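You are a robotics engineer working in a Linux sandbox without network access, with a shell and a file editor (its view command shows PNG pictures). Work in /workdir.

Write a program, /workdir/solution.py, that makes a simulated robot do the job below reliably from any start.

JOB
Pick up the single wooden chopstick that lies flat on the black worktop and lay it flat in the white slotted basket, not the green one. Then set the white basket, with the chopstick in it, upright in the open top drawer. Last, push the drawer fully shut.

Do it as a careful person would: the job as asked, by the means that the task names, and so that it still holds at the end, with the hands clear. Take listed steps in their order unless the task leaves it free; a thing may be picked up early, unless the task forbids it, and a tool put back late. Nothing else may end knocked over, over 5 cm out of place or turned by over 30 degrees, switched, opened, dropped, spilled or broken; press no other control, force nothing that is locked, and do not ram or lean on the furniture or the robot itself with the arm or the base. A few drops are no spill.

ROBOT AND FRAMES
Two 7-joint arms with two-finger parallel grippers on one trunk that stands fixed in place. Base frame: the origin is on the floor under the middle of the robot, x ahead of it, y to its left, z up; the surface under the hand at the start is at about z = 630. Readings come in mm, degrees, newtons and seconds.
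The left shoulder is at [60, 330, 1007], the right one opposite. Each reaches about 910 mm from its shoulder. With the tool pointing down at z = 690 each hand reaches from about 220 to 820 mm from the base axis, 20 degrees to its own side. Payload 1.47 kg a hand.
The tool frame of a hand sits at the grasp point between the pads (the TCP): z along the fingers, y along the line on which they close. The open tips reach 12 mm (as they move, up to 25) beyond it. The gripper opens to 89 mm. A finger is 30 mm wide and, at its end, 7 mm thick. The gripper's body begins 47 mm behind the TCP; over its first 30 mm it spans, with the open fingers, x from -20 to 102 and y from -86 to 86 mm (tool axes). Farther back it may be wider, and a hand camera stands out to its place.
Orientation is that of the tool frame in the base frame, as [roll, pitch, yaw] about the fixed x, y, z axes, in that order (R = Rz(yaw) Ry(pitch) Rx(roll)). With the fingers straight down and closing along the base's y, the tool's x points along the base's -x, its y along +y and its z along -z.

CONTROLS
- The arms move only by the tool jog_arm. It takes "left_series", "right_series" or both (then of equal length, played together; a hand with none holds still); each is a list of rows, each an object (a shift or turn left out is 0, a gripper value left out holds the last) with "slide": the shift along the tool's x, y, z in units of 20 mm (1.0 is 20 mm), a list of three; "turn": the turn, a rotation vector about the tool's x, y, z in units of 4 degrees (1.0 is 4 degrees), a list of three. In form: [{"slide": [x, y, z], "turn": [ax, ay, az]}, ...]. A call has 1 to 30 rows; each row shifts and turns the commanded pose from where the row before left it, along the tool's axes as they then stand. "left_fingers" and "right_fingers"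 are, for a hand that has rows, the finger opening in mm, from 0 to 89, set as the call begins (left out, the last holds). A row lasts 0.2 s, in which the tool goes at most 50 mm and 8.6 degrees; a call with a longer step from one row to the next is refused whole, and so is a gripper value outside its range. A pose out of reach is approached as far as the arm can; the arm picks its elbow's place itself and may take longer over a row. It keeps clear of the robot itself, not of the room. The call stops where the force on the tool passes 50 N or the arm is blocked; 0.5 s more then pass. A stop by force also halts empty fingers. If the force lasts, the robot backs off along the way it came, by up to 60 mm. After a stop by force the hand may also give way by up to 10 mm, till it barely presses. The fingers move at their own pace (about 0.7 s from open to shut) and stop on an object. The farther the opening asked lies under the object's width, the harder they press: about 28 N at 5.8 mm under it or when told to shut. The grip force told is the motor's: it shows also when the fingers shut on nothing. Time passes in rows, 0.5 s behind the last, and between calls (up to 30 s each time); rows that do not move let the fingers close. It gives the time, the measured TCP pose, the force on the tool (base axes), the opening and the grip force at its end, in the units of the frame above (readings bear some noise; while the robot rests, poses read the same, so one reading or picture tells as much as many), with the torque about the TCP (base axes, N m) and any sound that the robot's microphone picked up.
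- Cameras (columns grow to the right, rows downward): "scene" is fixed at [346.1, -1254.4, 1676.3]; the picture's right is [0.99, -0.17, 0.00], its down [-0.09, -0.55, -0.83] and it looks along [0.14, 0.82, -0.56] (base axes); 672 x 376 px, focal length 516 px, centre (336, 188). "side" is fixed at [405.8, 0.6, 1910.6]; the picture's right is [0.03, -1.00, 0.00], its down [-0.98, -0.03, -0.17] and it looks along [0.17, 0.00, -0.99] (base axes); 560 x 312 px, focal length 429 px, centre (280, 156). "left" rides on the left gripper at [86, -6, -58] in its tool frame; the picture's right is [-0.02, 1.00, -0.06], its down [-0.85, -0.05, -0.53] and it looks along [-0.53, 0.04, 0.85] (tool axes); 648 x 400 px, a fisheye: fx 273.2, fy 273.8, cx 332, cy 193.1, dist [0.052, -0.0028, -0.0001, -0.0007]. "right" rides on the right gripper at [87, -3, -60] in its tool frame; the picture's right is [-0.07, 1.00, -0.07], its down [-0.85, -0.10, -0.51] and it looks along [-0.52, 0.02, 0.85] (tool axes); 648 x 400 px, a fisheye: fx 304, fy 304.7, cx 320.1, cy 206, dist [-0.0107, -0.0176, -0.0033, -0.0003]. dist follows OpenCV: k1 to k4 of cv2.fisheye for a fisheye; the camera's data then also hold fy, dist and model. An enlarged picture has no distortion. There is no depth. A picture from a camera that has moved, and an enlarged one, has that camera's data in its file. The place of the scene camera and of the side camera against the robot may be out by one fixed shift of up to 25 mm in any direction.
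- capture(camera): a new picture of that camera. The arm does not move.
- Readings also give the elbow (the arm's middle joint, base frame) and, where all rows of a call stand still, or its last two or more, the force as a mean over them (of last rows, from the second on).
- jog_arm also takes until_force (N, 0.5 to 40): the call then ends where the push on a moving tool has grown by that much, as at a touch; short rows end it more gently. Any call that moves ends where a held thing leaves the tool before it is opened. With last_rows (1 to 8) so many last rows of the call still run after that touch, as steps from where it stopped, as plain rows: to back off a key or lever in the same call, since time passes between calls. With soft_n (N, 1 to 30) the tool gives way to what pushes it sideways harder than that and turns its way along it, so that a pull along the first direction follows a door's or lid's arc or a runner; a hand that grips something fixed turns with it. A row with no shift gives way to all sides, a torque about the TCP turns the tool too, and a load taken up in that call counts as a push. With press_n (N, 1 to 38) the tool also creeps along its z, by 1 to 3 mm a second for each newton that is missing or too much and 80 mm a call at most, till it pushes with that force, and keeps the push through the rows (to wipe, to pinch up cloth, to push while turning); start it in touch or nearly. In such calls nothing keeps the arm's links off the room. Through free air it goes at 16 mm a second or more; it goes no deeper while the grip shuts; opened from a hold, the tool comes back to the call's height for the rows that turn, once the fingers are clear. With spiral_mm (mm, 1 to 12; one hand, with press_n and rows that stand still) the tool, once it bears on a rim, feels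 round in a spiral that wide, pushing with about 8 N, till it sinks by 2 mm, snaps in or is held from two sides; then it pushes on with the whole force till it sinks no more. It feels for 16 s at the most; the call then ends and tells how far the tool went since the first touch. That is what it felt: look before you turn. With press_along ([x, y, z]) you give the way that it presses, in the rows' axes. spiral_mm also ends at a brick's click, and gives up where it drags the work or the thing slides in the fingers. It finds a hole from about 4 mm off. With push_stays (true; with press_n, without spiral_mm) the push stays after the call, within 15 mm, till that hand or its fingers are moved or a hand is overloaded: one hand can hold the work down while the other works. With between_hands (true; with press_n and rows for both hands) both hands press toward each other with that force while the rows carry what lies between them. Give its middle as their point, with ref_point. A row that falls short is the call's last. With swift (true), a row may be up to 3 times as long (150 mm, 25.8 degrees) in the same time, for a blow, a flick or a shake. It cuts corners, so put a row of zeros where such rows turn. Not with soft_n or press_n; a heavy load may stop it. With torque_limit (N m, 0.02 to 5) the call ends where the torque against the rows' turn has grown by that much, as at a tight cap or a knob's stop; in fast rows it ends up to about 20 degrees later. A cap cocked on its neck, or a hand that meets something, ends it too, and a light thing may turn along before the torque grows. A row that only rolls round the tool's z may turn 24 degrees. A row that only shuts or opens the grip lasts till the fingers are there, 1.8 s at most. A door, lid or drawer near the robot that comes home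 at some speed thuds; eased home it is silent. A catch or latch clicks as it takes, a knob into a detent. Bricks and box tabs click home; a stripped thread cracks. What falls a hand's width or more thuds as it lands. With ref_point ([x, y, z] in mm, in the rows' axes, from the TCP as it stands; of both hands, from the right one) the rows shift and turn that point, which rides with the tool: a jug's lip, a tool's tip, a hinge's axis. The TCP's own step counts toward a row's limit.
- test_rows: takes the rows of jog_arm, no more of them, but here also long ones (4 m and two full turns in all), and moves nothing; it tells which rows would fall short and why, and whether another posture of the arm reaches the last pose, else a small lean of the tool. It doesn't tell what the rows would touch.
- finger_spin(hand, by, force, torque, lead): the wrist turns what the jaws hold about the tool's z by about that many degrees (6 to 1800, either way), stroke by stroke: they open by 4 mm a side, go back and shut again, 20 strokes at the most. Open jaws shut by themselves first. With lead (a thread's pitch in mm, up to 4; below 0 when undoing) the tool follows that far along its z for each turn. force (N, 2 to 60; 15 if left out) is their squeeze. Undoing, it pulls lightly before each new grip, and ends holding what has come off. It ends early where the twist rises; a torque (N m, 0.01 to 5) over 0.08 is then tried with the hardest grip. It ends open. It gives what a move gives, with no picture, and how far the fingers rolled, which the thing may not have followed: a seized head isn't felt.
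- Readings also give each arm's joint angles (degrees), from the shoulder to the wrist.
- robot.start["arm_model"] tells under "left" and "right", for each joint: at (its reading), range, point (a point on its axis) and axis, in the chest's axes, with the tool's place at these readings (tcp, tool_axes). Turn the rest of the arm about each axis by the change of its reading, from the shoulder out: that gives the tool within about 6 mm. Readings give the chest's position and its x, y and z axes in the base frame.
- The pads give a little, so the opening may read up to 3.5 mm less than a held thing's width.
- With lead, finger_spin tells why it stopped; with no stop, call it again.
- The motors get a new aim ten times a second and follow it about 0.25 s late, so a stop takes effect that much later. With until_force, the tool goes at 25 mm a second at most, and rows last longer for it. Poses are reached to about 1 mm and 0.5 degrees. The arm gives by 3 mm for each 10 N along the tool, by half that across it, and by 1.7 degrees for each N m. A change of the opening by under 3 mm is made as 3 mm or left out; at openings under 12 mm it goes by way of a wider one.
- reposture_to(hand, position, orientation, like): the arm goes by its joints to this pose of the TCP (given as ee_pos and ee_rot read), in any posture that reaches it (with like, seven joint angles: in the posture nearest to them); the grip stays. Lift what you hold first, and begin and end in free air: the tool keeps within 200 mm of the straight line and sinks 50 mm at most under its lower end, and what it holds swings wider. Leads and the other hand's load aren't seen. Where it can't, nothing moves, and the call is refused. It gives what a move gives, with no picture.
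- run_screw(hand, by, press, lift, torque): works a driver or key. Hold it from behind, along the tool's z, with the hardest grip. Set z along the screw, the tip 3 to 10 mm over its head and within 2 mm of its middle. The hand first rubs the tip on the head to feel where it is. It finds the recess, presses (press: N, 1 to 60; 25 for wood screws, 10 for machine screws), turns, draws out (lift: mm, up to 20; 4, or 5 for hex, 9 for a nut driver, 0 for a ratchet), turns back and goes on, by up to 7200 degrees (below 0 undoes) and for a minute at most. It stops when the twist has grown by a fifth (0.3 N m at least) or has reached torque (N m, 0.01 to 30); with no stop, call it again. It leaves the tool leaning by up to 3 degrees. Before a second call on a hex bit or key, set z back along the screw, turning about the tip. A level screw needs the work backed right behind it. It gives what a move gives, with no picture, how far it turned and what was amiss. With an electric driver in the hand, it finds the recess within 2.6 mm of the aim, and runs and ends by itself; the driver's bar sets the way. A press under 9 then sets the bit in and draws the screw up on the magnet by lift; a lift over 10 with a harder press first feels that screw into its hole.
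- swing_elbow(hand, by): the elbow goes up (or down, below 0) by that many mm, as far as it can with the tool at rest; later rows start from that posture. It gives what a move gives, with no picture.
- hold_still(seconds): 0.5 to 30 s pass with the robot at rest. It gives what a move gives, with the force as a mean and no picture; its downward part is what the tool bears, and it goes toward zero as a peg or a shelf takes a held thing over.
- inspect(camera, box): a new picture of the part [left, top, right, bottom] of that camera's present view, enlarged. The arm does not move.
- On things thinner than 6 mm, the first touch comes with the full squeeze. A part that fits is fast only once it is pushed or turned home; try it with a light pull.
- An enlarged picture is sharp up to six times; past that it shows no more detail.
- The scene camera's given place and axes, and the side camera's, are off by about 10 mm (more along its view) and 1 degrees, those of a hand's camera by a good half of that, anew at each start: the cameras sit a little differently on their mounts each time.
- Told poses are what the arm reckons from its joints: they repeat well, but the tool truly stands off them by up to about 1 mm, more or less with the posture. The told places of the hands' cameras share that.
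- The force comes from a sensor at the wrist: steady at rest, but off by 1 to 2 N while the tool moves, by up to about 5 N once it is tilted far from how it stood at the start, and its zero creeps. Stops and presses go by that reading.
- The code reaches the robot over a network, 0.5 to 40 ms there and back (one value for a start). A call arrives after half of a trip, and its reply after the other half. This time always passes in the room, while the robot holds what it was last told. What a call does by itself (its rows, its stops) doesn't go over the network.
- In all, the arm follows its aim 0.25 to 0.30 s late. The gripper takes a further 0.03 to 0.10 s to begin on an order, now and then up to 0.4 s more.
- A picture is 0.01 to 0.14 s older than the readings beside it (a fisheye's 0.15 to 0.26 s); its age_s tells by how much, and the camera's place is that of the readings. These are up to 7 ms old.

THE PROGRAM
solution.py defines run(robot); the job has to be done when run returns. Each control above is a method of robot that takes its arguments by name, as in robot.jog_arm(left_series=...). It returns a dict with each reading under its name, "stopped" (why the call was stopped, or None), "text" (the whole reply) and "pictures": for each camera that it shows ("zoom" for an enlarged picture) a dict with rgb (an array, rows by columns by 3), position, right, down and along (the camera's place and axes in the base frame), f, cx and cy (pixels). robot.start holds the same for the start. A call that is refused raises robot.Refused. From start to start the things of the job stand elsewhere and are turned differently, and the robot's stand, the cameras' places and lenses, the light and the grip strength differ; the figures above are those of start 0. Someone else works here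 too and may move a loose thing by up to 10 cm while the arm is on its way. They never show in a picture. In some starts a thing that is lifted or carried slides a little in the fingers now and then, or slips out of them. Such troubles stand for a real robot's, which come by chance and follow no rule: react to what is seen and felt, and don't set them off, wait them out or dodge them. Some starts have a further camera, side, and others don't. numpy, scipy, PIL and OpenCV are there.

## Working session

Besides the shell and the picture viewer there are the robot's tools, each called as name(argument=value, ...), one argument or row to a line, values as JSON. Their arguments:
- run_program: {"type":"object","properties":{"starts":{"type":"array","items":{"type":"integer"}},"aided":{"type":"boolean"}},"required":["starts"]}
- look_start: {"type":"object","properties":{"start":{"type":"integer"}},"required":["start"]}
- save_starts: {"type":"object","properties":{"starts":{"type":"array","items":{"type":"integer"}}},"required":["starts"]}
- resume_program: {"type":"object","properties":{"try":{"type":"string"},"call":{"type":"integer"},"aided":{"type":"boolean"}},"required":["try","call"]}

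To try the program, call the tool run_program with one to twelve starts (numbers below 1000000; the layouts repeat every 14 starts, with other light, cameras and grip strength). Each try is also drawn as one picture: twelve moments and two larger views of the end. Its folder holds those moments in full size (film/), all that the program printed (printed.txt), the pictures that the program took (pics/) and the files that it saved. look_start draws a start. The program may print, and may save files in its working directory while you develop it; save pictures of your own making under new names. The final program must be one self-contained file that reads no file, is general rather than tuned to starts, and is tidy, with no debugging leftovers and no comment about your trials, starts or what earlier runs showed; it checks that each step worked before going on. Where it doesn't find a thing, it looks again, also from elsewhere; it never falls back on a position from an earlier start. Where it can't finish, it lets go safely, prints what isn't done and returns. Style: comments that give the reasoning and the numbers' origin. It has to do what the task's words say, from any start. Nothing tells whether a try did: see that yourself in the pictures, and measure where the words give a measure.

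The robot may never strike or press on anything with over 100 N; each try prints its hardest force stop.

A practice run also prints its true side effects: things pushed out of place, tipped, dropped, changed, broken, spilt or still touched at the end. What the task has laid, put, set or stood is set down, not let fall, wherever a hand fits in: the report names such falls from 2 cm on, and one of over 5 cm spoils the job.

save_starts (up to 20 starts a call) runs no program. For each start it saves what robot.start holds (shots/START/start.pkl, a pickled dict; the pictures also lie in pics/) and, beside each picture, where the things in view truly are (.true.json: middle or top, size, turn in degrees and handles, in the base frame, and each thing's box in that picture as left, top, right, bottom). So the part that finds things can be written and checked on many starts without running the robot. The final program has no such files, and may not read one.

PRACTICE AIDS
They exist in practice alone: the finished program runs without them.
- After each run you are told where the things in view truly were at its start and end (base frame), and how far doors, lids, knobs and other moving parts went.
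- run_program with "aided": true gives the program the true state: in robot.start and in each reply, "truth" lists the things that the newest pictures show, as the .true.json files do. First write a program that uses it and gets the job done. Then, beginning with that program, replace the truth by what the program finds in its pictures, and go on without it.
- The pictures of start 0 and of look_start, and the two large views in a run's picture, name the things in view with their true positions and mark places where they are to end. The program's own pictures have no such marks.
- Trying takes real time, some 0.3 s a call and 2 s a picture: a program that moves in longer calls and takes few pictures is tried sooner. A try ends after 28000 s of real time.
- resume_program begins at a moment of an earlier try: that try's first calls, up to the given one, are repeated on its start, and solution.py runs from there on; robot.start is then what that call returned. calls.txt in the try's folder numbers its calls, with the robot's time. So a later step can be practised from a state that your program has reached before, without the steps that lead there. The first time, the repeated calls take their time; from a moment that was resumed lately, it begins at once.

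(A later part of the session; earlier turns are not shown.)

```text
fly left t 27.8 [372.7, 702.5, 995.3] [179.8, -4.8, -81.9] F [-0.2, 0.1, -0.4] M [-0.03, -0.03, 0.0] o 88.8 0.0 q [-51.3, 4.9, -0.2, 105.8, 3.5, 72.8, -134.6] {}
   fk err [ 0.1 -0.3  0.2]

start 3: the program ran to its end; ended at 49 s after 21 calls; force stops 0; side effects: none; picture: runs/004_start3/film.png
truly, at the start (base frame, mm): chopstick middle [773.0, 308.0, 848.0], turned 27.0 degrees; white basket top [711.0, -12.0, 849.0], turned 65.0 degrees; slotted basket middle [708.0, -10.0, 869.0], turned 65.0 degrees; top drawer inside top [518.0, -257.0, 625.0], turned -93.0 degrees; top drawer middle [507.0, -256.0, 659.0], slid to 307.2 (shut 0.0, open 420.0)
truly, at the end (base frame, mm): chopstick middle [773.0, 308.0, 848.0], turned 27.0 degrees; white basket top [711.0, -12.0, 849.0], turned 65.0 degrees; slotted basket middle [708.0, -10.0, 869.0], turned 65.0 degrees; top drawer inside top [518.0, -257.0, 625.0], turned -93.0 degrees; top drawer middle [507.0, -256.0, 659.0], slid to 307.2 (shut 0.0, open 420.0); chopstick middle [947.0, -158.0, 927.0], turned -92.0 degrees; chopstick middle [960.0, -156.0, 930.0], turned -91.0 degrees; cutlery holder middle [966.0, -130.0, 907.0], turned -93.0 degrees; chopstick middle [965.0, -161.0, 928.0], turned -93.0 degrees; chopstick middle [955.0, -160.0, 928.0], turned 89.0 degrees; slotted basket middle [963.0, 170.0, 869.0], turned -90.0 degrees; chopstick middle [976.0, -159.0, 932.0], turned -93.0 degrees; chopstick middle [970.0, -157.0, 932.0], turned 87.0 degrees; chopstick middle [988.0, -157.0, 931.0], turned -93.0 degrees; chopstick middle [981.0, -159.0, 927.0], turned 87.0 degrees
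truly, parts that move: top drawer slides from 0 (shut) to 420 (open) mm: 307.2 at the start, 307.2 to 307.2 on the way, 307.2 at the end; kitchen scale tare button slides from 0 (shut) to 2 (open) mm: -0 at the start, -0 to -0 on the way, -0 at the end
79.9, 25.0, -179.7] F [-0.1, 0.1, 0.0] M [-0.01, -0.02, -0.01] o 88.8 0.1 q [-46.0, -30.2, 1.8, 128.8, 20.0, 64.3, 130.0] {}
 right t 1.4 [386.0, -254.3, 1079.6] [-179.9, 25.2, 179.8] F [-0.1, -0.4, 0.1] M [0.05, -0.01, 0.03] o 88.8 0.0 q [74.8, -63.2, -32.0, 141.9, -49.3, 82.1, -124.0] {}
ik [   7.2   20.1    0.2   55.7    1.7  122.1 -174.5] [0.]
fly left t 8.1 [514.5, 263.1, 1165.3] [179.9, -18.2, 177.6] F [0.0, 0.3, -0.3] M [-0.04, 0.01, 0.01] o 88.8 0.0 q [5.7, 20.4, 2.6, 55.3, 1.0, 122.4, -173.8] {}
   fk err [ 0.1 -0.2 -0.4]
ik [  24.2  -33.5   -7.7  138.4  -10.6   61.1 -156.2] [0.]
fly right t 9.9 [421.4, -252.3, 1045.4] [-180.0, 15.0, 177.7] F [-0.3, -0.1, 0.2] M [0.02, -0.03, 0.0] o 88.8 0.1 q [25.2, -33.5, -8.6, 138.3, -11.1, 61.2, -156.1] {}
   fk err [-0.2 -0.3 -0.5]
ik [ 13.3 -32.6  -1.1 135.6  -4.   86.4 160.6] [0.]
fly right t 16.9 [329.9, -288.4, 1025.0] [179.9, -10.0, -147.7] F [-0.2, 0.1, -0.1] M [-0.03, -0.02, 0.0] o 88.8 0.1 q [9.9, -32.6, 1.5, 135.6, -2.7, 86.3, 159.2] {}
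   fk err [-0.3 -0.  -0. ]
ik [  12.9  -21.7    0.1  132.1   16.    67.6 -175.3] [0.]
fly right t 24.2 [413.5, -191.8, 1014.7] [164.9, 0.2, -177.6] F [-0.1, 0.3, 0.3] M [-0.06, -0.01, 0.0] o 88.8 0.2 q [13.3, -21.9, -0.2, 132.3, 16.0, 67.3, -175.3] {}
   fk err [0.2 0.1 0.5]
ik [-40.2 -27.1  -2.5 117.5  -1.2  89.6 147.5] [0.]
fly right t 31.2 [299.7, -560.2, 1119.7] [179.9, 0.0, 170.2] F [-0.1, -0.5, 0.3] M [0.05, 0.0, 0.0] o 88.8 0.1 q [-42.3, -27.1, -1.1, 117.5, -0.4, 89.6, 146.5] {}
   fk err [0.3 0.2 0.2]
ik [  1.7  25.5   0.   78.6   0.   60.9 180. ] [0.]
fly left t 38.8 [721.9, 309.7, 1021.4] [-179.9, 14.9, 178.4] F [0.2, -0.1, 0.0] M [0.01, 0.02, 0.0] o 88.8 0.0 q [13.9, 26.5, -16.3, 78.2, 8.8, 61.5, 175.3] {}
   fk err [ 0.1 -0.8 -0.1]
ik [  -0.8   47.3   -0.2   44.2    4.3   81.9 -133.4] [0.]
fly left t 45.7 [759.3, 323.8, 998.9] [-172.5, 1.5, -132.1] F [0.0, -0.1, -0.1] M [0.01, 0.0, 0.01] o 88.8 0.2 q [-1.9, 47.4, 2.5, 44.2, 2.2, 81.9, -132.7] {}
   fk err [-0.1 -0.7 -0.3]
ik [  27.5   30.     0.2   71.8   -0.1   63.2 -180. ] [0.]
fly left t 47.3 [661.6, 13.3, 1021.4] [179.9, 15.1, 152.1] F [0.0, 0.0, -0.2] M [-0.01, 0.0, 0.0] o 88.8 0.1 q [16.7, 30.6, 16.1, 72.0, -9.6, 63.4, -175.2] {}
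   fk err [-0.1 -0.9  0.5]
ik [  25.    31.4    0.1   74.8    5.4   57.4 -135.5] [0.]
fly left t 48.9 [678.8, 22.5, 994.0] [-164.7, 7.8, -157.3] F [-0.1, 0.1, -0.2] M [-0.02, -0.04, -0.01] o 88.8 0.1 q [23.5, 31.4, 2.4, 74.8, 3.9, 57.3, -134.7] {}
   fk err [-0.3 -1.3  0.3]

start 5: the program ran to its end; ended at 27 s after 21 calls; force stops 0; side effects: none; picture: runs/004_start5/film.png
truly, at the start (base frame, mm): chopstick middle [547.0, 713.0, 849.0], turned -27.0 degrees; white basket top [518.0, 544.0, 849.0], turned -64.0 degrees; slotted basket middle [521.0, 545.0, 869.0], turned -64.0 degrees; top drawer inside top [625.0, 219.0, 625.0], turned -45.0 degrees; top drawer middle [618.0, 211.0, 659.0], slid to 304.4 (shut 0.0, open 420.0)
truly, at the end (base frame, mm): chopstick middle [547.0, 713.0, 849.0], turned -27.0 degrees; white basket top [518.0, 544.0, 849.0], turned -64.0 degrees; slotted basket middle [521.0, 545.0, 869.0], turned -64.0 degrees; top drawer inside top [625.0, 219.0, 625.0], turned -45.0 degrees; top drawer middle [618.0, 211.0, 659.0], slid to 304.4 (shut 0.0, open 420.0); slotted basket middle [608.0, 834.0, 869.0], turned -42.0 degrees; chopstick middle [840.0, 600.0, 928.0], turned -45.0 degrees; chopstick middle [848.0, 611.0, 931.0], turned -44.0 degrees; cutlery holder middle [832.0, 633.0, 908.0], turned -45.0 degrees; chopstick middle [854.0, 612.0, 929.0], turned -45.0 degrees; chopstick middle [847.0, 605.0, 929.0], turned 137.0 degrees; chopstick middle [860.0, 622.0, 933.0], turned -45.0 degrees; chopstick middle [854.0, 618.0, 933.0], turned 135.0 degrees; chopstick middle [867.0, 631.0, 932.0], turned -45.0 degrees; chopstick middle [864.0, 625.0, 928.0], turned 135.0 degrees
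truly, parts that move: top drawer slides from 0 (shut) to 420 (open) mm: 304.4 at the start, 304.4 to 304.4 on the way, 304.4 at the end
 left t 1.4 [348.4, 468.7, 1085.9] [-179.9, 24.9, 179.9] F [0.1, 0.2, -1.0] M [-0.03, -0.03, -0.02] o 88.7 0.1 q [-53.6, -50.6, 11.8, 143.3, 28.1, 70.2, 129.5] {}
 right t 1.4 [389.5, 38.1, 1103.5] [-179.9, 24.8, 179.8] F [-0.5, -0.1, -0.1] M [0.03, -0.06, 0.02] o 88.7 0.1 q [46.8, -8.9, 9.3, 110.2, -21.0, 65.9, -117.2] {}
ik [-52.3 -16.4   0.8  99.1  -2.  115.2 172.8] [0.]
fly left t 3.3 [236.1, 566.1, 1165.0] [-179.9, -18.0, -134.9] F [0.3, -0.8, 0.5] M [0.13, 0.02, -0.02] o 88.7 0.0 q [-52.3, -16.3, 0.6, 99.1, -1.9, 115.1, 172.8] {}
   fk err [-0.   0.3 -0.5]
ik [ 43.9  32.4   0.1  64.3   0.2  68.4 178.9] [0.]
fly right t 9.8 [553.8, 148.5, 1044.1] [-179.9, 14.9, -135.0] F [0.0, 0.2, -1.0] M [-0.01, 0.0, -0.01] o 88.7 0.1 q [53.4, 33.1, -14.8, 64.2, 9.3, 68.8, 174.8] {}
   fk err [-0.2  0.3 -0.2]
ik [ 42.7  35.4  -0.   57.   -6.1  95.6 142.5] [0.]
fly right t 11.3 [518.7, 56.2, 1025.1] [-179.9, -9.5, -99.9] F [0.1, -0.2, 0.2] M [0.03, 0.03, 0.0] o 88.7 0.1 q [43.0, 34.7, -0.7, 58.1, -5.6, 94.7, 142.2] {}
   fk err [0.  0.1 0.2]
ik [ 42.3  60.9   6.6  26.    9.5 103.4 177.9] [79.9]
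refused it found no way there; nothing moved
ik [-36.9 -27.2  -5.  117.5  -2.3  89.7 148.7] [0.]
fly right t 14.5 [299.9, -560.0, 1120.4] [179.8, 0.0, 170.1] F [0.1, -0.1, 0.0] M [0.01, 0.02, 0.0] o 88.7 0.0 q [-37.5, -27.1, -4.6, 117.3, -1.9, 89.8, 148.3] {}
   fk err [0.7 0.4 0. ]
ik [ -38.2   43.7    0.    42.8   -0.    98.5 -180. ] [0.]
fly left t 22.1 [556.6, 720.7, 1028.8] [-179.9, -5.1, -141.7] F [0.1, -0.3, 0.4] M [0.05, 0.01, 0.0] o 88.7 0.0 q [-47.4, 45.4, 22.3, 41.8, -15.2, 99.9, -174.3] {}
   fk err [-0.7  0.5 -0.2]
ik [ -41.    38.4    0.1   56.8    3.6   88.2 -133. ] [0.]
fly left t 23.7 [547.5, 733.1, 999.0] [179.8, -5.1, -91.7] F [0.0, -0.3, 0.1] M [0.06, 0.02, -0.01] o 88.7 0.0 q [-41.5, 38.7, 1.0, 56.5, 3.0, 88.5, -132.6] {}
   fk err [-0.2 -0.2 -0.9]
ik [ -25.    30.8    0.1   63.7   -0.   100.4 -180. ] [0.]
fly left t 25.4 [561.1, 562.9, 1023.5] [179.9, -14.9, -155.0] F [0.2, -0.2, 0.7] M [0.05, 0.0, 0.0] o 88.7 0.0 q [-35.7, 31.7, 17.2, 63.7, -7.8, 100.7, -175.3] {}
   fk err [ 0.1 -0.2 -0.4]
ik [ -28.3   11.7    0.1   96.4    3.7   75.3 -134.3] [0.]
fly left t 27.0 [526.1, 564.0, 998.7] [-180.0, -4.9, -104.7] F [0.1, -0.4, 0.0] M [0.07, 0.02, 0.0] o 88.7 0.0 q [-28.5, 11.5, 0.3, 96.8, 3.7, 75.0, -134.0] {}
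   fk err [-0.3  0.1  0.5]

start 6: the program ran to its end; ended at 26 s after 21 calls; force stops 0; side effects: none; picture: runs/004_start6/film.png
truly, at the start (base frame, mm): chopstick middle [754.0, 427.0, 851.0], turned -82.0 degrees; white basket top [792.0, 22.0, 851.0], turned 176.0 degrees; slotted basket middle [791.0, 19.0, 871.0], turned 176.0 degrees; top drawer inside top [646.0, -249.0, 627.0], turned -88.0 degrees; top drawer middle [635.0, -249.0, 661.0], slid to 280.0 (shut 0.0, open 420.0)
truly, at the end (base frame, mm): chopstick middle [754.0, 427.0, 851.0], turned -82.0 degrees; white basket top [792.0, 22.0, 851.0], turned 176.0 degrees; slotted basket middle [791.0, 19.0, 871.0], turned 176.0 degrees; top drawer inside top [646.0, -249.0, 627.0], turned -88.0 degrees; top drawer middle [635.0, -249.0, 661.0], slid to 280.0 (shut 0.0, open 420.0); chopstick middle [1039.0, -116.0, 930.0], turned -88.0 degrees; chopstick middle [1051.0, -113.0, 933.0], turned -86.0 degrees; slotted basket middle [1027.0, 213.0, 871.0], turned -85.0 degrees; cutlery holder middle [1055.0, -86.0, 910.0], turned -88.0 degrees; chopstick middle [1057.0, -117.0, 931.0], turned -88.0 degrees; chopstick middle [1047.0, -117.0, 931.0], turned 94.0 degrees; chopstick middle [1067.0, -114.0, 935.0], turned -88.0 degrees; chopstick middle [1060.0, -112.0, 934.0], turned 92.0 degrees; chopstick middle [1079.0, -111.0, 933.0], turned -88.0 degrees; chopstick middle [1073.0, -113.0, 929.0], turned 92.0 degrees
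truly, parts that move: top drawer slides from 0 (shut) to 420 (open) mm: 280 at the start, 280 to 280 on the way, 280 at the end; kitchen scale tare button slides from 0 (shut) to 2 (open) mm: -0 at the start, -0 to -0 on the way, -0 at the end
 left t 1.3 [455.0, 663.1, 1031.6] [180.0, 24.8, -179.8] F [0.2, -0.1, -0.1] M [0.02, 0.01, 0.02] o 88.9 0.1 q [-27.0, -5.7, -18.6, 118.9, 20.5, 50.4, 123.5] {}
 right t 1.3 [336.1, -201.4, 1126.3] [-179.9, 25.3, 179.9] F [0.0, 0.3, 0.0] M [-0.04, 0.01, -0.01] o 88.9 0.1 q [61.9, -53.6, -13.9, 137.2, -31.4, 80.1, -126.6] {}
ik [   6.7    9.8   -1.1   76.2    2.3  460.3 -172.5] [66.8]
refused it found no way there; nothing moved
ik [  12.2  -13.5   -1.7  122.5   -3.    56.2 -170.4] [0.]
fly right t 3.3 [522.3, -253.6, 1047.2] [179.9, 15.0, -177.8] F [-0.3, 0.3, -0.2] M [-0.05, -0.05, -0.01] o 88.9 0.0 q [12.8, -13.5, -2.3, 122.5, -3.1, 56.2, -170.4] {}
   fk err [-0.5  0.3 -0.6]
ik [  8.3 -12.7  -0.1 119.2  -4.9  82.4 152. ] [0.]
fly right t 10.3 [433.3, -296.8, 1027.1] [-179.9, -10.2, -142.8] F [-0.1, -0.2, 0.6] M [0.05, -0.03, -0.01] o 88.9 0.1 q [5.6, -12.7, 2.3, 119.2, -4.6, 82.4, 151.6] {}
   fk err [-0.2 -0.7 -0.6]
ik [  9.9  -2.5   0.  112.7  16.   69.8 177.2] [0.]
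fly right t 11.9 [510.1, -193.7, 1017.3] [165.0, 0.0, -172.9] F [0.5, 0.9, -0.4] M [-0.12, 0.08, 0.02] o 88.9 0.1 q [-31.7, -3.3, 40.6, 112.5, 18.2, 70.4, 175.5] {}
   fk err [-0.1 -0.4  0.3]
ik [-44.1 -27.    0.3 117.4   0.1  89.6 146.1] [0.]
fly right t 13.4 [298.9, -561.1, 1120.4] [179.8, 0.4, 170.2] F [-0.4, 0.2, 0.1] M [-0.04, -0.04, 0.0] o 88.9 0.0 q [-44.3, -27.2, 0.0, 117.6, 0.4, 89.5, 145.5] {}
   fk err [-0.2  0.3 -0.5]
ik [ -8.   45.2   0.   42.3  -0.   87.5 180. ] [0.]
fly left t 15.7 [734.4, 423.9, 1030.0] [-179.9, 4.9, -172.1] F [-0.1, 0.2, -0.1] M [-0.04, -0.02, 0.0] o 88.9 0.0 q [-1.5, 46.2, -15.9, 41.4, 11.8, 88.5, 175.9] {}
   fk err [-0.   0.1  0.5]
ik [ -10.6   42.    -0.2   53.     4.3   78.4 -133.7] [0.]
fly left t 22.5 [737.5, 440.6, 1001.0] [-172.4, 1.2, -122.1] F [0.0, -0.2, -0.2] M [0.03, 0.0, 0.02] o 88.9 0.1 q [-12.6, 42.2, 3.7, 52.8, 1.7, 78.7, -132.4] {}
   fk err [-0.1 -0.3 -0.7]
ik [  23.    58.     0.1   26.    -0.1   82.9 -180. ] [18.1]
fly left t 24.1 [742.5, 40.7, 1021.3] [179.7, 14.9, 157.0] F [0.4, -0.8, -0.8] M [0.08, 0.0, 0.02] o 88.9 0.0 q [16.3, 57.0, 26.1, 28.3, -23.5, 82.2, -174.6] {}
   fk err [-0.3 -0.6  0.1]
ik [  20.4   53.5    0.2   37.4    4.6   72.5 -133.9] [0.]
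fly left t 25.7 [760.1, 49.2, 996.7] [-164.7, 7.8, -152.5] F [0.4, -0.4, -0.2] M [0.06, 0.03, 0.01] o 88.9 0.1 q [20.1, 53.7, 1.1, 37.0, 3.8, 72.7, -133.5] {}
   fk err [-0.2  0.1  0.7]

start 7: the program ran to its end; ended at 25 s after 21 calls; force stops 0; side effects: none; picture: runs/004_start7/film.png
truly, at the start (base frame, mm): chopstick middle [749.0, 530.0, 860.0], turned 157.0 degrees; white basket top [791.0, 227.0, 860.0], turned -157.0 degrees; slotted basket middle [793.0, 224.0, 881.0], turned -157.0 degrees; top drawer inside top [660.0, -271.0, 637.0], turned -91.0 degrees; top drawer middle [650.0, -271.0, 670.0], slid to 254.6 (shut 0.0, open 420.0)
truly, at the end (base frame, mm): chopstick middle [749.0, 530.0, 860.0], turned 157.0 degrees; white basket top [791.0, 227.0, 860.0], turned -157.0 degrees; slotted basket middle [793.0, 224.0, 881.0], turned -157.0 degrees; top drawer inside top [660.0, -271.0, 637.0], turned -91.0 degrees; top drawer middle [650.0, -271.0, 670.0], slid to 254.6 (shut 0.0, open 420.0); kitchen scale tare button middle [958.0, 413.0, 876.0], slid to -0.0 (shut 0.0, open 2.0); slotted basket middle [1038.0, 172.0, 881.0], turned -88.0 degrees; kitchen scale middle [1052.0, 451.0, 866.0], turned -100.0 degrees
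truly, parts that move: top drawer slides from 0 (shut) to 420 (open) mm: 254.6 at the start, 254.6 to 254.6 on the way, 254.6 at the end; kitchen scale tare button slides from 0 (shut) to 2 (open) mm: -0 at the start, -0 to -0 on the way, -0 at the end
 left t 1.4 [344.8, 185.4, 1083.6] [179.9, 25.2, -179.9] F [-0.5, -0.3, 0.1] M [0.05, -0.06, 0.03] o 88.8 0.1 q [64.8, -52.4, -17.3, 142.9, -34.8, 74.2, -122.0] {}
 right t 1.4 [366.0, -140.7, 1136.0] [-179.9, 24.8, -180.0] F [0.1, -0.3, 0.4] M [0.04, 0.05, 0.02] o 88.8 0.1 q [56.8, -38.7, -9.9, 129.1, -25.6, 73.5, -127.8] {}
ik [  15.5   41.6  154.4   26.   202.6  145.9 -172. ] [260.2]
refused it found no way there; nothing moved
ik [  10.3  -16.4   -1.4  123.5   -3.4   58.1 -169. ] [0.]
fly right t 3.4 [510.9, -269.7, 1056.6] [179.9, 15.0, 179.3] F [0.1, -0.3, 0.2] M [0.05, 0.02, 0.0] o 88.8 0.0 q [11.4, -16.3, -2.4, 123.5, -3.7, 58.1, -168.8] {}
   fk err [-0.2  0.3 -0.2]
ik [  6.7 -15.5  -0.2 120.2  -4.7  84.3 153.1] [0.]
fly right t 10.5 [420.7, -308.0, 1037.3] [179.8, -9.9, -145.7] F [-0.4, -0.3, 0.1] M [0.05, -0.05, -0.01] o 88.8 0.0 q [5.4, -15.4, 0.9, 120.0, -4.2, 84.3, 152.7] {}
   fk err [-0.1  0.2 -0.1]
ik [  8.1  -5.4   0.  114.3  15.9  70.8 178.6] [0.]
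fly right t 12.0 [501.3, -209.5, 1026.4] [165.3, -0.1, -175.7] F [0.0, -0.1, -0.2] M [0.02, 0.01, -0.01] o 88.8 0.0 q [-29.9, -6.5, 36.3, 113.9, 19.6, 72.0, 175.7] {}
   fk err [0.1 0.5 0.2]
ik [-44.  -27.1   0.1 117.5   0.1  89.6 146.2] [0.]
fly right t 13.6 [298.2, -560.6, 1120.6] [179.8, 0.2, 169.9] F [-0.4, 0.1, 0.2] M [-0.02, -0.04, -0.01] o 88.8 0.1 q [-44.2, -27.3, 0.0, 117.6, 0.3, 89.6, 145.9] {}
   fk err [ 0.5  0.4 -0.1]
ik [ 152.9 -102.4  -13.7   74.6 -158.8  134.5 -168.9] [0.]
fly left t 16.5 [699.6, 515.8, 1033.9] [179.9, 15.1, -164.0] F [0.1, 0.0, -0.2] M [0.01, 0.0, 0.02] o 88.8 0.1 q [128.4, -36.4, -126.3, 73.8, -33.3, 69.1, -163.3] {}
   fk err [-0.2  1.  -0.1]
ik [ 159.5  -84.3   -3.9   33.9 -170.2  122.8 -129.1] [0.]
fly left t 19.9 [731.0, 540.8, 1010.7] [-172.2, 1.6, -114.1] F [-0.1, -0.3, 0.4] M [0.05, -0.01, 0.03] o 88.8 0.0 q [156.9, -84.6, -11.1, 34.9, -161.2, 122.4, -126.5] {}
   fk err [ 0.3 -0.2  0.2]
ik [ 186.3  -99.5   -2.8   65.9 -175.9  131.3 -178. ] [0.]
fly left t 22.2 [741.8, 231.9, 1033.3] [179.9, 14.8, 171.8] F [-0.2, -0.2, -0.1] M [0.04, -0.01, 0.02] o 88.8 0.1 q [169.5, -94.3, -28.7, 63.8, -140.2, 124.8, -162.5] {}
   fk err [-0.   0.2 -0.1]
ik [ 183.7 -104.5   -1.7   69.4 -171.6  128.1 -128.4] [0.]
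fly left t 24.8 [754.5, 245.3, 1006.6] [-164.7, 7.7, -138.0] F [-0.2, -0.2, 0.1] M [0.05, -0.03, 0.02] o 88.8 0.0 q [167.2, -99.9, -26.5, 67.3, -139.8, 121.3, -114.3] {}
   fk err [-0.  -0.2 -0.2]

start 8: the program ran to its end; ended at 38 s after 21 calls; force stops 0; side effects: none; picture: runs/004_start8/film.png
truly, at the start (base frame, mm): chopstick middle [708.0, 196.0, 851.0], turned 164.0 degrees; white basket top [652.0, -79.0, 852.0], turned -85.0 degrees; slotted basket middle [656.0, -78.0, 872.0], turned -85.0 degrees; top drawer inside top [535.0, -276.0, 628.0], turned -95.0 degrees; top drawer middle [525.0, -275.0, 662.0], slid to 280.0 (shut 0.0, open 420.0)
truly, at the end (base frame, mm): chopstick middle [708.0, 196.0, 851.0], turned 164.0 degrees; white basket top [652.0, -79.0, 852.0], turned -85.0 degrees; slotted basket middle [656.0, -78.0, 872.0], turned -85.0 degrees; top drawer inside top [535.0, -276.0, 628.0], turned -95.0 degrees; top drawer middle [525.0, -275.0, 662.0], slid to 280.0 (shut 0.0, open 420.0); chopstick middle [941.0, -190.0, 930.0], turned -94.0 degrees; chopstick middle [954.0, -188.0, 933.0], turned -93.0 degrees; chopstick middle [949.0, -192.0, 931.0], turned 88.0 degrees; cutlery holder middle [960.0, -162.0, 910.0], turned -95.0 degrees; chopstick middle [959.0, -193.0, 931.0], turned -95.0 degrees; chopstick middle [963.0, -189.0, 935.0], turned 85.0 degrees; chopstick middle [970.0, -191.0, 935.0], turned -95.0 degrees; chopstick middle [975.0, -192.0, 930.0], turned 85.0 degrees; chopstick middle [981.0, -190.0, 934.0], turned -95.0 degrees; slotted basket middle [968.0, 138.0, 872.0], turned -92.0 degrees
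truly, parts that move: top drawer slides from 0 (shut) to 420 (open) mm: 280 at the start, 280 to 280 on the way, 280 at the end; kitchen scale tare button slides from 0 (shut) to 2 (open) mm: -0 at the start, -0 to -0 on the way, -0 at the end
180.0] F [0.4, -0.5, -0.8] M [0.06, 0.03, 0.04] o 88.9 0.0 q [-57.4, -32.5, 14.1, 128.0, 27.2, 67.1, 128.7] {}
 right t 1.4 [332.5, -207.2, 1112.1] [-179.7, 24.8, 180.0] F [-0.6, -0.1, -0.4] M [0.0, -0.09, 0.02] o 88.9 0.0 q [61.8, -55.5, -14.5, 140.0, -31.9, 79.6, -126.5] {}
ik [   9.2   23.9    0.3   49.4    1.7  124.6 -174.4] [0.]
fly left t 8.2 [521.4, 247.1, 1168.6] [-180.0, -17.9, 175.5] F [-0.9, 0.0, 0.0] M [0.0, -0.13, 0.0] o 88.9 0.1 q [8.6, 23.9, 1.1, 49.3, 1.4, 124.6, -174.2] {}
   fk err [0.4 0.  0.1]
ik [  18.5  -36.1   -4.4  139.8   -8.4   62.2 -157.8] [0.]
fly right t 10.0 [410.8, -266.7, 1048.1] [-180.0, 14.9, 175.4] F [-0.3, 0.0, 0.0] M [0.0, -0.04, 0.0] o 88.9 0.1 q [19.8, -36.1, -5.5, 139.7, -9.2, 62.4, -157.2] {}
   fk err [0.  0.2 0. ]
ik [ 11.5 -35.4  -1.  136.9  -4.   87.9 160.7] [0.]
fly right t 17.0 [317.9, -299.0, 1027.9] [179.9, -10.0, -149.5] F [0.0, -0.3, 0.1] M [0.04, -0.01, -0.01] o 88.9 0.0 q [8.3, -35.4, 1.3, 137.0, -2.7, 87.7, 159.2] {}
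   fk err [-0.1  0.1 -0.1]
ik [  11.   -24.4    0.2  133.9   15.9   68.5 -174.9] [0.]
fly right t 24.3 [405.4, -205.4, 1017.8] [165.1, 0.1, -179.5] F [-0.3, -0.3, 0.2] M [0.04, -0.05, -0.01] o 88.9 0.1 q [12.8, -24.4, -1.3, 133.9, 15.1, 68.2, -174.3] {}
   fk err [ 0.4 -0.1 -0.2]
ik [-40.3 -27.1  -2.6 117.5  -1.2  89.6 147.5] [0.]
fly right t 31.4 [300.6, -560.3, 1119.9] [-180.0, 0.2, 170.0] F [-0.2, 0.1, 0.2] M [-0.02, -0.04, 0.0] o 88.9 0.0 q [-41.6, -27.2, -1.6, 117.6, -0.6, 89.4, 146.9] {}
   fk err [-0.   0.5  0.1]
ik [  11.7   30.8    0.    65.7   -0.    78.5 -180. ] [0.]
fly left t 33.1 [689.0, 200.1, 1030.2] [-179.9, 4.9, 168.3] F [0.4, -0.2, -0.4] M [0.02, 0.05, 0.0] o 88.9 0.1 q [1.2, 32.0, 16.4, 65.1, -9.0, 79.2, -175.5] {}
   fk err [-0.  -0.  -0.4]
ik [   8.9   30.2    0.1   71.9    4.3   71.4 -134.2] [0.]
fly left t 34.8 [697.0, 214.3, 1002.5] [-172.5, 1.6, -141.7] F [-0.1, 0.2, -0.2] M [-0.03, -0.02, 0.01] o 88.9 0.0 q [8.0, 30.1, 1.3, 72.0, 3.5, 71.4, -133.6] {}
   fk err [-0.1  0.5 -0.4]
ik [  34.3   27.6    0.2   75.    -0.1   62.4 -179.9] [0.]
fly left t 36.5 [613.1, -49.3, 1024.7] [180.0, 15.1, 145.4] F [0.3, -0.2, -0.2] M [0.0, 0.05, 0.01] o 88.9 0.0 q [21.1, 28.6, 18.5, 75.0, -10.4, 62.9, -174.6] {}
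   fk err [ 0.5  1.1 -0.7]
ik [  31.7   29.1    0.1   77.9    5.4   56.6 -135.6] [0.]
fly left t 38.1 [631.3, -42.1, 997.3] [-164.7, 7.7, -163.9] F [0.2, 0.0, -0.4] M [-0.01, 0.01, -0.01] o 88.9 0.0 q [30.7, 29.3, 1.4, 77.6, 4.8, 56.8, -135.2] {}
   fk err [ 0.2 -0.1 -0.7]

start 9: the program ran to its end; ended at 30 s after 21 calls; force stops 0; side effects: none; picture: runs/004_start9/film.png
truly, at the start (base frame, mm): chopstick middle [360.0, 797.0, 846.0], turned -121.0 degrees; white basket top [531.0, 570.0, 847.0], turned -25.0 degrees; slotted basket middle [532.0, 573.0, 867.0], turned -25.0 degrees; top drawer inside top [653.0, 147.0, 623.0], turned -52.0 degrees; top drawer middle [644.0, 140.0, 657.0], slid to 304.0 (shut 0.0, open 420.0)
truly, at the end (base frame, mm): chopstick middle [360.0, 797.0, 846.0], turned -121.0 degrees; white basket top [531.0, 570.0, 847.0], turned -25.0 degrees; slotted basket middle [532.0, 573.0, 867.0], turned -25.0 degrees; top drawer inside top [653.0, 147.0, 623.0], turned -52.0 degrees; top drawer middle [644.0, 140.0, 657.0], slid to 304.0 (shut 0.0, open 420.0); slotted basket middle [710.0, 759.0, 867.0], turned -49.0 degrees; chopstick middle [912.0, 499.0, 925.0], turned -52.0 degrees; cutlery holder middle [908.0, 533.0, 905.0], turned -52.0 degrees; chopstick middle [921.0, 509.0, 928.0], turned -50.0 degrees; chopstick middle [934.0, 518.0, 930.0], turned -52.0 degrees; chopstick middle [919.0, 503.0, 926.0], turned 130.0 degrees; chopstick middle [942.0, 526.0, 929.0], turned -52.0 degrees; kitchen scale tare button middle [518.0, 982.0, 862.0], slid to -0.0 (shut 0.0, open 2.0); chopstick middle [928.0, 515.0, 930.0], turned 128.0 degrees; chopstick middle [938.0, 521.0, 925.0], turned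 128.0 degrees
truly, parts that move: top drawer slides from 0 (shut) to 420 (open) mm: 304 at the start, 304 to 304 on the way, 304 at the end; kitchen scale tare button slides from 0 (shut) to 2 (open) mm: -0 at the start, -0 to -0 on the way, -0 at the end
 [-179.9, 25.1, -179.8] F [-0.8, -0.1, -0.1] M [0.01, -0.11, 0.0] o 88.8 0.0 q [-86.1, -12.3, -15.2, 103.9, 21.5, 92.8, 79.5] {}
 right t 1.4 [320.1, 19.7, 1145.5] [-179.9, 24.7, 179.8] F [-0.4, -0.3, -0.1] M [0.04, -0.07, 0.02] o 88.8 0.1 q [8.9, -26.5, 42.6, 112.0, -1.5, 72.2, -128.7] {}
ik [-41.1 -10.7   1.4  94.1  -0.3 114.6 178.1] [0.]
fly left t 4.1 [309.1, 537.6, 1163.0] [179.8, -17.9, -142.0] F [1.1, -0.2, 0.2] M [0.05, 0.15, -0.05] o 88.8 0.2 q [-61.2, -11.5, 18.5, 94.1, 1.9, 114.6, 174.9] {}
   fk err [ 0.1 -0.1  0.4]
ik [  38.8   25.1    0.4   75.8   -0.5   64.1 -178.7] [0.]
fly right t 5.9 [573.7, 84.8, 1043.1] [180.0, 15.0, -142.0] F [-0.4, 0.0, 0.0] M [0.0, -0.06, -0.01] o 88.8 0.1 q [29.0, 25.6, 13.6, 75.7, -7.3, 64.4, -175.1] {}
   fk err [ 0.1 -0.5  0.2]
ik [ 37.5  27.1   0.1  70.3  -5.8  90.8 145. ] [0.]
fly right t 12.9 [526.8, -2.3, 1022.9] [179.9, -9.9, -107.0] F [-0.3, -0.1, 0.0] M [0.03, -0.05, 0.02] o 88.8 0.0 q [37.8, 26.9, -0.4, 70.6, -5.5, 90.6, 144.7] {}
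   fk err [-0.1 -0.2  0. ]
ik [ 38.7  41.6   0.   51.   14.9  88.6 175.2] [0.]
fly right t 14.3 [528.5, 126.4, 1013.1] [165.1, -0.3, -136.9] F [0.2, -0.5, -0.5] M [0.09, 0.04, 0.0] o 88.8 0.1 q [38.1, 42.4, 1.2, 49.7, 14.1, 89.4, 175.6] {}
   fk err [ 0.1 -0.2 -0.5]
ik [-37.  -27.2  -4.9 117.5  -2.3  89.6 148.7] [0.]
fly right t 17.4 [300.7, -559.6, 1119.9] [-180.0, 0.0, 170.1] F [-0.1, 0.0, 0.0] M [-0.01, 0.0, 0.01] o 88.8 0.0 q [-37.4, -27.1, -4.5, 117.4, -2.0, 89.7, 148.5] {}
   fk err [0.3 0.2 0.2]
ik [ -57.3   22.9    0.1   76.2   -0.    85.9 -180. ] [0.]
fly left t 25.0 [366.3, 807.5, 1026.6] [180.0, -5.0, -122.8] F [0.4, -0.2, -0.2] M [0.03, 0.06, -0.01] o 88.8 0.1 q [-74.1, 24.3, 22.7, 76.0, -8.8, 86.4, -174.7] {}
   fk err [-0.2  0.1  0.2]
ik [ -60.4   21.4    0.1   83.4    3.7   78.6 -133.9] [0.]
fly left t 26.6 [354.2, 815.6, 997.4] [-180.0, -4.9, -72.8] F [0.6, -0.2, 0.0] M [0.03, 0.08, 0.0] o 88.8 0.2 q [-60.4, 21.3, 0.1, 83.7, 3.7, 78.4, -133.9] {}
   fk err [-0.4  0.1 -0.6]
ik [ -27.3   38.     0.1   52.6   -0.   104.4 -180. ] [0.]
fly left t 28.2 [571.3, 592.5, 1022.4] [179.7, -14.9, -152.9] F [1.2, -0.9, 0.0] M [0.11, 0.18, -0.05] o 88.8 0.0 q [-36.6, 39.0, 18.4, 52.3, -10.4, 105.1, -175.0] {}
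   fk err [-0.3 -0.3 -0.1]
ik [ -30.5   16.3    0.1   90.7    3.7   76.5 -134.1] [0.]
fly left t 29.8 [535.8, 592.3, 996.8] [-180.0, -5.2, -102.8] F [0.4, 0.1, -0.1] M [-0.01, 0.05, -0.01] o 88.8 0.0 q [-31.8, 16.3, 1.6, 90.7, 3.4, 76.5, -134.0] {}
   fk err [0.4 0.2 0.3]

start 10: the program ran to its end; ended at 27 s after 21 calls; force stops 0; side effects: none; picture: runs/004_start10/film.png
truly, at the start (base frame, mm): chopstick middle [857.0, 317.0, 850.0], turned 178.0 degrees; white basket top [757.0, -104.0, 851.0], turned -32.0 degrees; slotted basket middle [759.0, -101.0, 871.0], turned -32.0 degrees; top drawer inside top [612.0, -300.0, 627.0], turned -89.0 degrees; top drawer middle [601.0, -300.0, 661.0], slid to 269.3 (shut 0.0, open 420.0)
truly, at the end (base frame, mm): chopstick middle [857.0, 317.0, 850.0], turned 178.0 degrees; white basket top [757.0, -104.0, 851.0], turned -32.0 degrees; slotted basket middle [759.0, -101.0, 871.0], turned -32.0 degrees; top drawer inside top [612.0, -300.0, 627.0], turned -89.0 degrees; top drawer middle [601.0, -300.0, 661.0], slid to 269.3 (shut 0.0, open 420.0); chopstick middle [997.0, -175.0, 929.0], turned -89.0 degrees; chopstick middle [1010.0, -172.0, 932.0], turned -88.0 degrees; chopstick middle [1005.0, -176.0, 930.0], turned 93.0 degrees; cutlery holder middle [1014.0, -146.0, 909.0], turned -89.0 degrees; chopstick middle [1015.0, -176.0, 930.0], turned -89.0 degrees; chopstick middle [1019.0, -172.0, 934.0], turned 91.0 degrees; chopstick middle [1026.0, -174.0, 934.0], turned -89.0 degrees; chopstick middle [1037.0, -172.0, 933.0], turned -89.0 degrees; chopstick middle [1031.0, -173.0, 929.0], turned 91.0 degrees; slotted basket middle [992.0, 154.0, 871.0], turned -86.0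 degrees
truly, parts that move: top drawer slides from 0 (shut) to 420 (open) mm: 269.3 at the start, 269.3 to 269.3 on the way, 269.3 at the end; kitchen scale tare button slides from 0 (shut) to 2 (open) mm: -0 at the start, -0 to -0 on the way, -0 at the end
 left t 1.5 [385.6, 66.4, 1148.1] [180.0, 24.7, -179.8] F [0.1, -0.6, 0.4] M [0.09, 0.05, 0.04] o 88.7 0.1 q [34.9, -25.2, 10.3, 118.3, -13.8, 69.3, -132.0] {}
 right t 1.5 [341.7, -191.7, 1121.1] [179.9, 25.1, 179.8] F [0.2, -0.1, 0.1] M [0.0, 0.04, 0.0] o 88.7 0.1 q [61.9, -51.6, -14.2, 137.2, -31.1, 78.2, -126.1] {}
ik [  10.8   34.    -0.    33.3    4.7  130.3 -165.9] [0.]
fly left t 4.0 [538.8, 219.1, 1167.3] [179.8, -17.8, -179.2] F [-0.1, 0.3, -0.2] M [-0.03, -0.01, 0.01] o 88.7 0.0 q [10.3, 34.0, 1.5, 33.2, 3.6, 130.2, -165.7] {}
   fk err [ 0.2  0.4 -0.1]
ik [   8.3  -23.8   -3.5  131.5   -2.9   57.3 -174.6] [0.]
fly right t 5.8 [476.3, -302.5, 1047.4] [180.0, 14.8, -178.9] F [-0.2, -0.4, 0.2] M [0.05, -0.02, 0.01] o 88.7 0.0 q [8.7, -23.7, -3.9, 131.3, -3.0, 57.6, -174.8] {}
   fk err [-0.3 -0.  -0.1]
ik [  2.1 -22.6  -0.4 128.1  -5.8  82.9 147.1] [0.]
fly right t 12.9 [386.8, -343.5, 1026.8] [179.9, -10.0, -144.2] F [-0.2, -0.2, -0.4] M [0.02, -0.01, -0.01] o 88.7 0.1 q [-0.9, -22.6, 2.2, 128.1, -4.8, 82.8, 146.1] {}
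   fk err [ 0.   0.5 -0. ]
ik [  4.2 -12.3   0.1 122.7  15.9  70.7 173. ] [0.]
fly right t 14.2 [465.9, -241.8, 1016.4] [165.0, -0.2, -174.2] F [0.0, 0.1, -0.3] M [0.0, -0.02, -0.01] o 88.7 0.0 q [2.4, -12.1, 1.8, 122.5, 16.3, 70.9, 172.9] {}
   fk err [0.  0.1 0.5]
ik [-41.4 -27.1  -1.7 117.5  -0.8  89.6 147.1] [0.]
fly right t 16.6 [300.8, -559.7, 1119.6] [-179.9, 0.2, 170.0] F [-0.1, 0.1, 0.1] M [-0.02, -0.01, -0.01] o 88.7 0.0 q [-41.8, -27.2, -1.4, 117.7, -0.5, 89.3, 147.0] {}
   fk err [0.2 0.  0.1]
ik [  1.   59.8  -0.1  26.    0.1  84.1 180. ] [48.2]
fly left t 21.0 [803.7, 317.9, 1022.1] [179.9, 15.3, 179.2] F [0.1, -0.8, 0.1] M [0.11, 0.02, 0.03] o 88.7 0.0 q [174.4, -59.7, -148.8, 23.8, -28.5, 84.1, -174.3] {}
   fk err [-0.2 -0.3  0.3]
ik [ 177.1  -87.2   -3.1   32.9 -171.6  108.9 -130.3] [0.]
fly left t 24.5 [816.5, 333.7, 995.8] [-164.5, 7.7, -130.8] F [1.0, -0.3, -0.5] M [0.06, 0.11, 0.02] o 88.7 0.0 q [173.3, -86.5, -14.8, 32.4, -158.3, 107.7, -127.3] {}
   fk err [-0.   1.1  0.6]
ik [ 211.7  -69.1    0.    26.  -180.    98.9  180. ] [212.6]
refused it found no way there; nothing moved
ik [ 207.9 -108.4   -1.1   67.5 -173.2  112.4 -130.2] [0.]
fly left t 26.5 [710.6, -54.2, 986.8] [-157.1, 14.4, -159.6] F [-0.1, -0.8, 0.3] M [0.09, 0.0, 0.03] o 88.7 0.0 q [175.5, -85.6, -66.6, 62.9, -105.3, 87.2, -106.2] {}
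   fk err [-0.1  0.5  0.2]

start 11: the program ran to its end; ended at 29 s after 21 calls; force stops 0; side effects: none; picture: runs/004_start11/film.png
truly, at the start (base frame, mm): chopstick middle [763.0, 504.0, 845.0], turned -16.0 degrees; white basket top [749.0, -95.0, 845.0], turned -52.0 degrees; slotted basket middle [752.0, -92.0, 865.0], turned -52.0 degrees; top drawer inside top [594.0, -323.0, 621.0], turned -91.0 degrees; top drawer middle [583.0, -323.0, 655.0], slid to 280.0 (shut 0.0, open 420.0)
truly, at the end (base frame, mm): chopstick middle [763.0, 504.0, 845.0], turned -16.0 degrees; white basket top [749.0, -95.0, 845.0], turned -52.0 degrees; slotted basket middle [752.0, -92.0, 865.0], turned -52.0 degrees; top drawer inside top [594.0, -323.0, 621.0], turned -91.0 degrees; top drawer middle [583.0, -323.0, 655.0], slid to 280.0 (shut 0.0, open 420.0); chopstick middle [993.0, -213.0, 924.0], turned -91.0 degrees; chopstick middle [1006.0, -210.0, 927.0], turned -90.0 degrees; cutlery holder middle [1011.0, -184.0, 904.0], turned -91.0 degrees; chopstick middle [1001.0, -214.0, 925.0], turned 91.0 degrees; slotted basket middle [1001.0, 116.0, 865.0], turned -88.0 degrees; chopstick middle [1022.0, -212.0, 929.0], turned -91.0 degrees; chopstick middle [1015.0, -210.0, 928.0], turned 88.0 degrees; chopstick middle [1034.0, -211.0, 927.0], turned -91.0 degrees
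truly, parts that move: top drawer slides from 0 (shut) to 420 (open) mm: 280 at the start, 280 to 280 on the way, 280 at the end; kitchen scale tare button slides from 0 (shut) to 2 (open) mm: -0 at the start, -0 to -0 on the way, -0 at the end
 left t 1.5 [372.5, 117.3, 1096.9] [-179.9, 25.1, 180.0] F [-0.2, -0.2, -0.2] M [0.01, -0.02, 0.01] o 88.7 0.0 q [47.5, -35.2, -3.0, 134.1, -21.2, 64.1, -128.8] {}
 right t 1.5 [369.8, -277.8, 1120.1] [-180.0, 25.1, 179.9] F [-0.3, 0.1, 0.2] M [-0.02, -0.03, -0.01] o 88.7 0.0 q [68.8, -63.5, -26.4, 137.4, -43.3, 86.2, -130.5] {}
ik [  12.1   44.6    3.4   26.     2.8  137.4 -164.3] [68.1]
refused it found no way there; nothing moved
ik [  12.3  -25.6   -9.   133.6   -6.1   56.9 -172.6] [0.]
fly right t 3.4 [468.7, -321.2, 1040.7] [-179.8, 15.0, 179.1] F [-0.1, 0.3, 0.0] M [-0.05, -0.02, -0.01] o 88.7 0.1 q [13.7, -25.8, -10.3, 133.7, -7.0, 56.9, -172.2] {}
   fk err [-0.1 -0.5  0.2]
ik [ -0.2 -24.1  -0.6 130.3  -6.   82.1 146.6] [0.]
fly right t 10.4 [378.4, -359.3, 1021.5] [179.8, -10.0, -146.2] F [0.0, 0.1, 0.0] M [-0.01, 0.0, 0.0] o 88.7 0.0 q [-2.7, -24.0, 1.3, 130.1, -5.1, 82.2, 145.7] {}
   fk err [ 0.  -0.1 -0. ]
ik [  1.8 -13.7   0.1 125.   16.   70.  172.3] [0.]
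fly right t 11.7 [460.5, -260.8, 1011.2] [165.0, 0.1, -176.0] F [-0.2, 0.0, 0.1] M [-0.01, -0.03, -0.01] o 88.7 0.1 q [0.9, -13.7, 0.8, 124.9, 16.1, 70.0, 172.0] {}
   fk err [ 0.3 -0.6  0.4]
ik [-41.4 -27.1  -1.7 117.5  -0.8  89.6 147.1] [0.]
fly right t 13.3 [299.1, -560.5, 1119.8] [179.6, 0.2, 170.0] F [-0.3, -0.3, 0.2] M [0.04, -0.03, 0.01] o 88.7 0.2 q [-41.8, -27.0, -1.7, 117.5, -0.4, 89.6, 146.7] {}
   fk err [ 0.4 -0.2 -0.3]
ik [-13.5  28.1  -0.7  75.4   0.4  61.5 179.8] [0.]
fly left t 20.1 [713.2, 491.7, 1016.2] [180.0, 15.1, -166.1] F [0.2, -0.4, -0.1] M [0.08, 0.03, 0.04] o 88.7 0.0 q [-3.0, 28.8, -15.2, 75.5, 8.7, 61.6, 175.4] {}
   fk err [0.2 0.  0.3]
ik [ -16.5   54.    -0.1   33.1    4.3   86.3 -133.1] [0.]
fly left t 26.9 [745.5, 515.0, 995.6] [-172.3, 1.2, -116.5] F [-0.4, -0.5, -0.2] M [0.09, -0.06, 0.01] o 88.7 0.1 q [-17.2, 54.5, 2.0, 32.1, 2.7, 86.8, -132.7] {}
   fk err [ 0.5 -0.6  0.8]
ik [  31.3   67.1    0.2   26.    -0.2   88.5 -180. ] [162.2]
refused it found no way there; nothing moved
ik [  28.7   36.8    0.5   72.9    6.5   43.8 -137. ] [0.]
fly left t 28.6 [703.5, -45.1, 981.9] [-156.8, 14.2, -159.6] F [-0.4, -1.3, 0.6] M [0.15, -0.02, 0.04] o 88.7 0.0 q [27.0, 36.9, 3.1, 72.7, 4.3, 44.0, -135.8] {}
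   fk err [-0.2 -0.1 -0.2]

start 12: the program ran to its end; ended at 28 s after 21 calls; force stops 0; side effects: none; picture: runs/004_start12/film.png
truly, at the start (base frame, mm): chopstick middle [850.0, 308.0, 855.0], turned 81.0 degrees; white basket top [768.0, 29.0, 855.0], turned 66.0 degrees; slotted basket middle [765.0, 31.0, 875.0], turned 66.0 degrees; top drawer inside top [603.0, -305.0, 631.0], turned -90.0 degrees; top drawer middle [593.0, -305.0, 665.0], slid to 261.6 (shut 0.0, open 420.0)
truly, at the end (base frame, mm): chopstick middle [850.0, 308.0, 855.0], turned 81.0 degrees; white basket top [768.0, 29.0, 855.0], turned 66.0 degrees; slotted basket middle [765.0, 31.0, 875.0], turned 66.0 degrees; top drawer inside top [603.0, -305.0, 631.0], turned -90.0 degrees; top drawer middle [593.0, -305.0, 665.0], slid to 261.6 (shut 0.0, open 420.0); slotted basket middle [987.0, 139.0, 875.0], turned -87.0 degrees; chopstick middle [984.0, -190.0, 934.0], turned -90.0 degrees; chopstick middle [996.0, -188.0, 937.0], turned -89.0 degrees; cutlery holder middle [1001.0, -161.0, 914.0], turned -90.0 degrees; chopstick middle [1001.0, -192.0, 935.0], turned -91.0 degrees; kitchen scale tare button middle [933.0, 347.0, 870.0], slid to -0.0 (shut 0.0, open 2.0); chopstick middle [1012.0, -189.0, 939.0], turned -91.0 degrees; chopstick middle [992.0, -191.0, 935.0], turned 92.0 degrees; chopstick middle [1006.0, -187.0, 938.0], turned 89.0 degrees; chopstick middle [1024.0, -188.0, 937.0], turned -91.0 degrees; chopstick middle [1018.0, -189.0, 933.0], turned 89.0 degrees
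truly, parts that move: top drawer slides from 0 (shut) to 420 (open) mm: 261.6 at the start, 261.6 to 261.6 on the way, 261.6 at the end; kitchen scale tare button slides from 0 (shut) to 2 (open) mm: -0 at the start, -0 to -0 on the way, -0 at the end
79.6, 24.9, -179.9] F [0.1, 0.0, -0.3] M [-0.01, 0.0, -0.01] o 88.8 0.1 q [-50.7, -31.2, 7.3, 133.4, 23.6, 60.7, 127.7] {}
 right t 1.4 [308.6, -240.5, 1147.8] [-179.8, 25.2, 180.0] F [-0.4, -0.1, 0.4] M [0.01, 0.0, -0.01] o 88.8 0.0 q [62.1, -61.3, -12.3, 136.2, -31.2, 88.9, -129.1] {}
ik [  11.4   34.     0.2   32.4    4.4  131.2 -166.5] [0.]
fly left t 8.0 [534.2, 215.6, 1170.8] [-179.9, -18.1, 179.4] F [0.2, -0.2, 0.3] M [0.03, 0.01, -0.01] o 88.8 0.1 q [8.4, 33.7, 7.5, 33.1, 0.6, 130.9, -164.9] {}
   fk err [-0.3  0.7  0.4]
ik [  10.5  -27.1   -5.1  133.3   -4.5   58.9 -172.1] [0.]
fly right t 10.0 [460.8, -304.1, 1050.9] [179.8, 14.9, 179.5] F [-0.2, 0.3, -0.1] M [-0.04, -0.02, -0.01] o 88.8 0.0 q [10.3, -27.0, -5.1, 133.2, -4.3, 58.9, -172.3] {}
   fk err [0.2 0.  0.1]
ik [  2.3 -25.9  -0.5 130.   -5.6  84.4 148.3] [0.]
fly right t 17.2 [370.3, -342.9, 1030.9] [180.0, -10.0, -145.3] F [0.0, 0.1, 0.1] M [-0.01, 0.0, 0.0] o 88.8 0.1 q [-0.2, -25.8, 1.6, 130.0, -4.8, 84.2, 147.4] {}
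   fk err [ 0.3  0.3 -0.4]
ik [  4.1 -15.5   0.1 125.1  15.9  71.2 174.3] [0.]
fly right t 18.5 [451.1, -243.4, 1020.8] [165.2, -0.1, -175.4] F [-0.2, -0.2, 0.1] M [0.01, -0.04, 0.0] o 88.8 0.1 q [3.2, -15.4, 1.0, 125.0, 16.0, 71.3, 174.3] {}
   fk err [0.1 0.1 0.1]
ik [-41.4 -27.1  -1.8 117.5  -0.8  89.6 147.1] [0.]
fly right t 21.1 [300.9, -559.4, 1119.9] [-179.9, -0.1, 170.1] F [0.0, 0.1, -0.2] M [-0.01, -0.01, -0.01] o 88.8 0.0 q [-41.7, -27.0, -1.3, 117.4, -0.7, 89.6, 147.0] {}
   fk err [0.4 0.3 0.2]
ik [   1.6   53.9    0.    30.7   -0.    80.3 -180. ] [0.]
fly left t 22.9 [798.2, 309.9, 1027.1] [179.8, 14.7, 178.3] F [-0.5, 0.0, -0.2] M [0.01, -0.09, 0.0] o 88.8 0.1 q [-3.4, 55.9, 18.8, 28.2, -16.8, 82.4, -176.2] {}
   fk err [ 0.   1.2 -0. ]
ik [  -0.9   51.2    0.2   40.8    4.6   71.4 -134. ] [0.]
fly left t 24.6 [809.7, 325.4, 1001.2] [-164.5, 7.7, -131.2] F [0.2, 0.0, -0.3] M [0.0, 0.01, -0.01] o 88.8 0.0 q [-2.0, 51.2, 2.4, 40.8, 3.0, 71.4, -133.6] {}
   fk err [0.  0.4 0. ]
ik [  22.9   40.3    0.1   54.4   -0.1   70.4 -179.9] [0.]
fly left t 26.3 [717.7, 51.6, 1027.4] [-180.0, 14.9, 156.9] F [0.2, 0.4, -0.1] M [-0.04, 0.02, -0.01] o 88.8 0.0 q [15.1, 41.0, 14.7, 54.1, -10.7, 71.0, -175.8] {}
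   fk err [0.5 1.3 0.1]
ik [  20.4   40.9    0.1   58.5    5.    64.1 -134.7] [0.]
fly left t 27.9 [733.6, 60.8, 1000.1] [-164.6, 7.9, -152.4] F [0.1, 0.1, -0.3] M [-0.02, 0.01, -0.02] o 88.8 0.0 q [20.0, 40.9, 0.8, 58.6, 4.4, 64.0, -134.3] {}
   fk err [ 0.2  0.9 -0.5]
```

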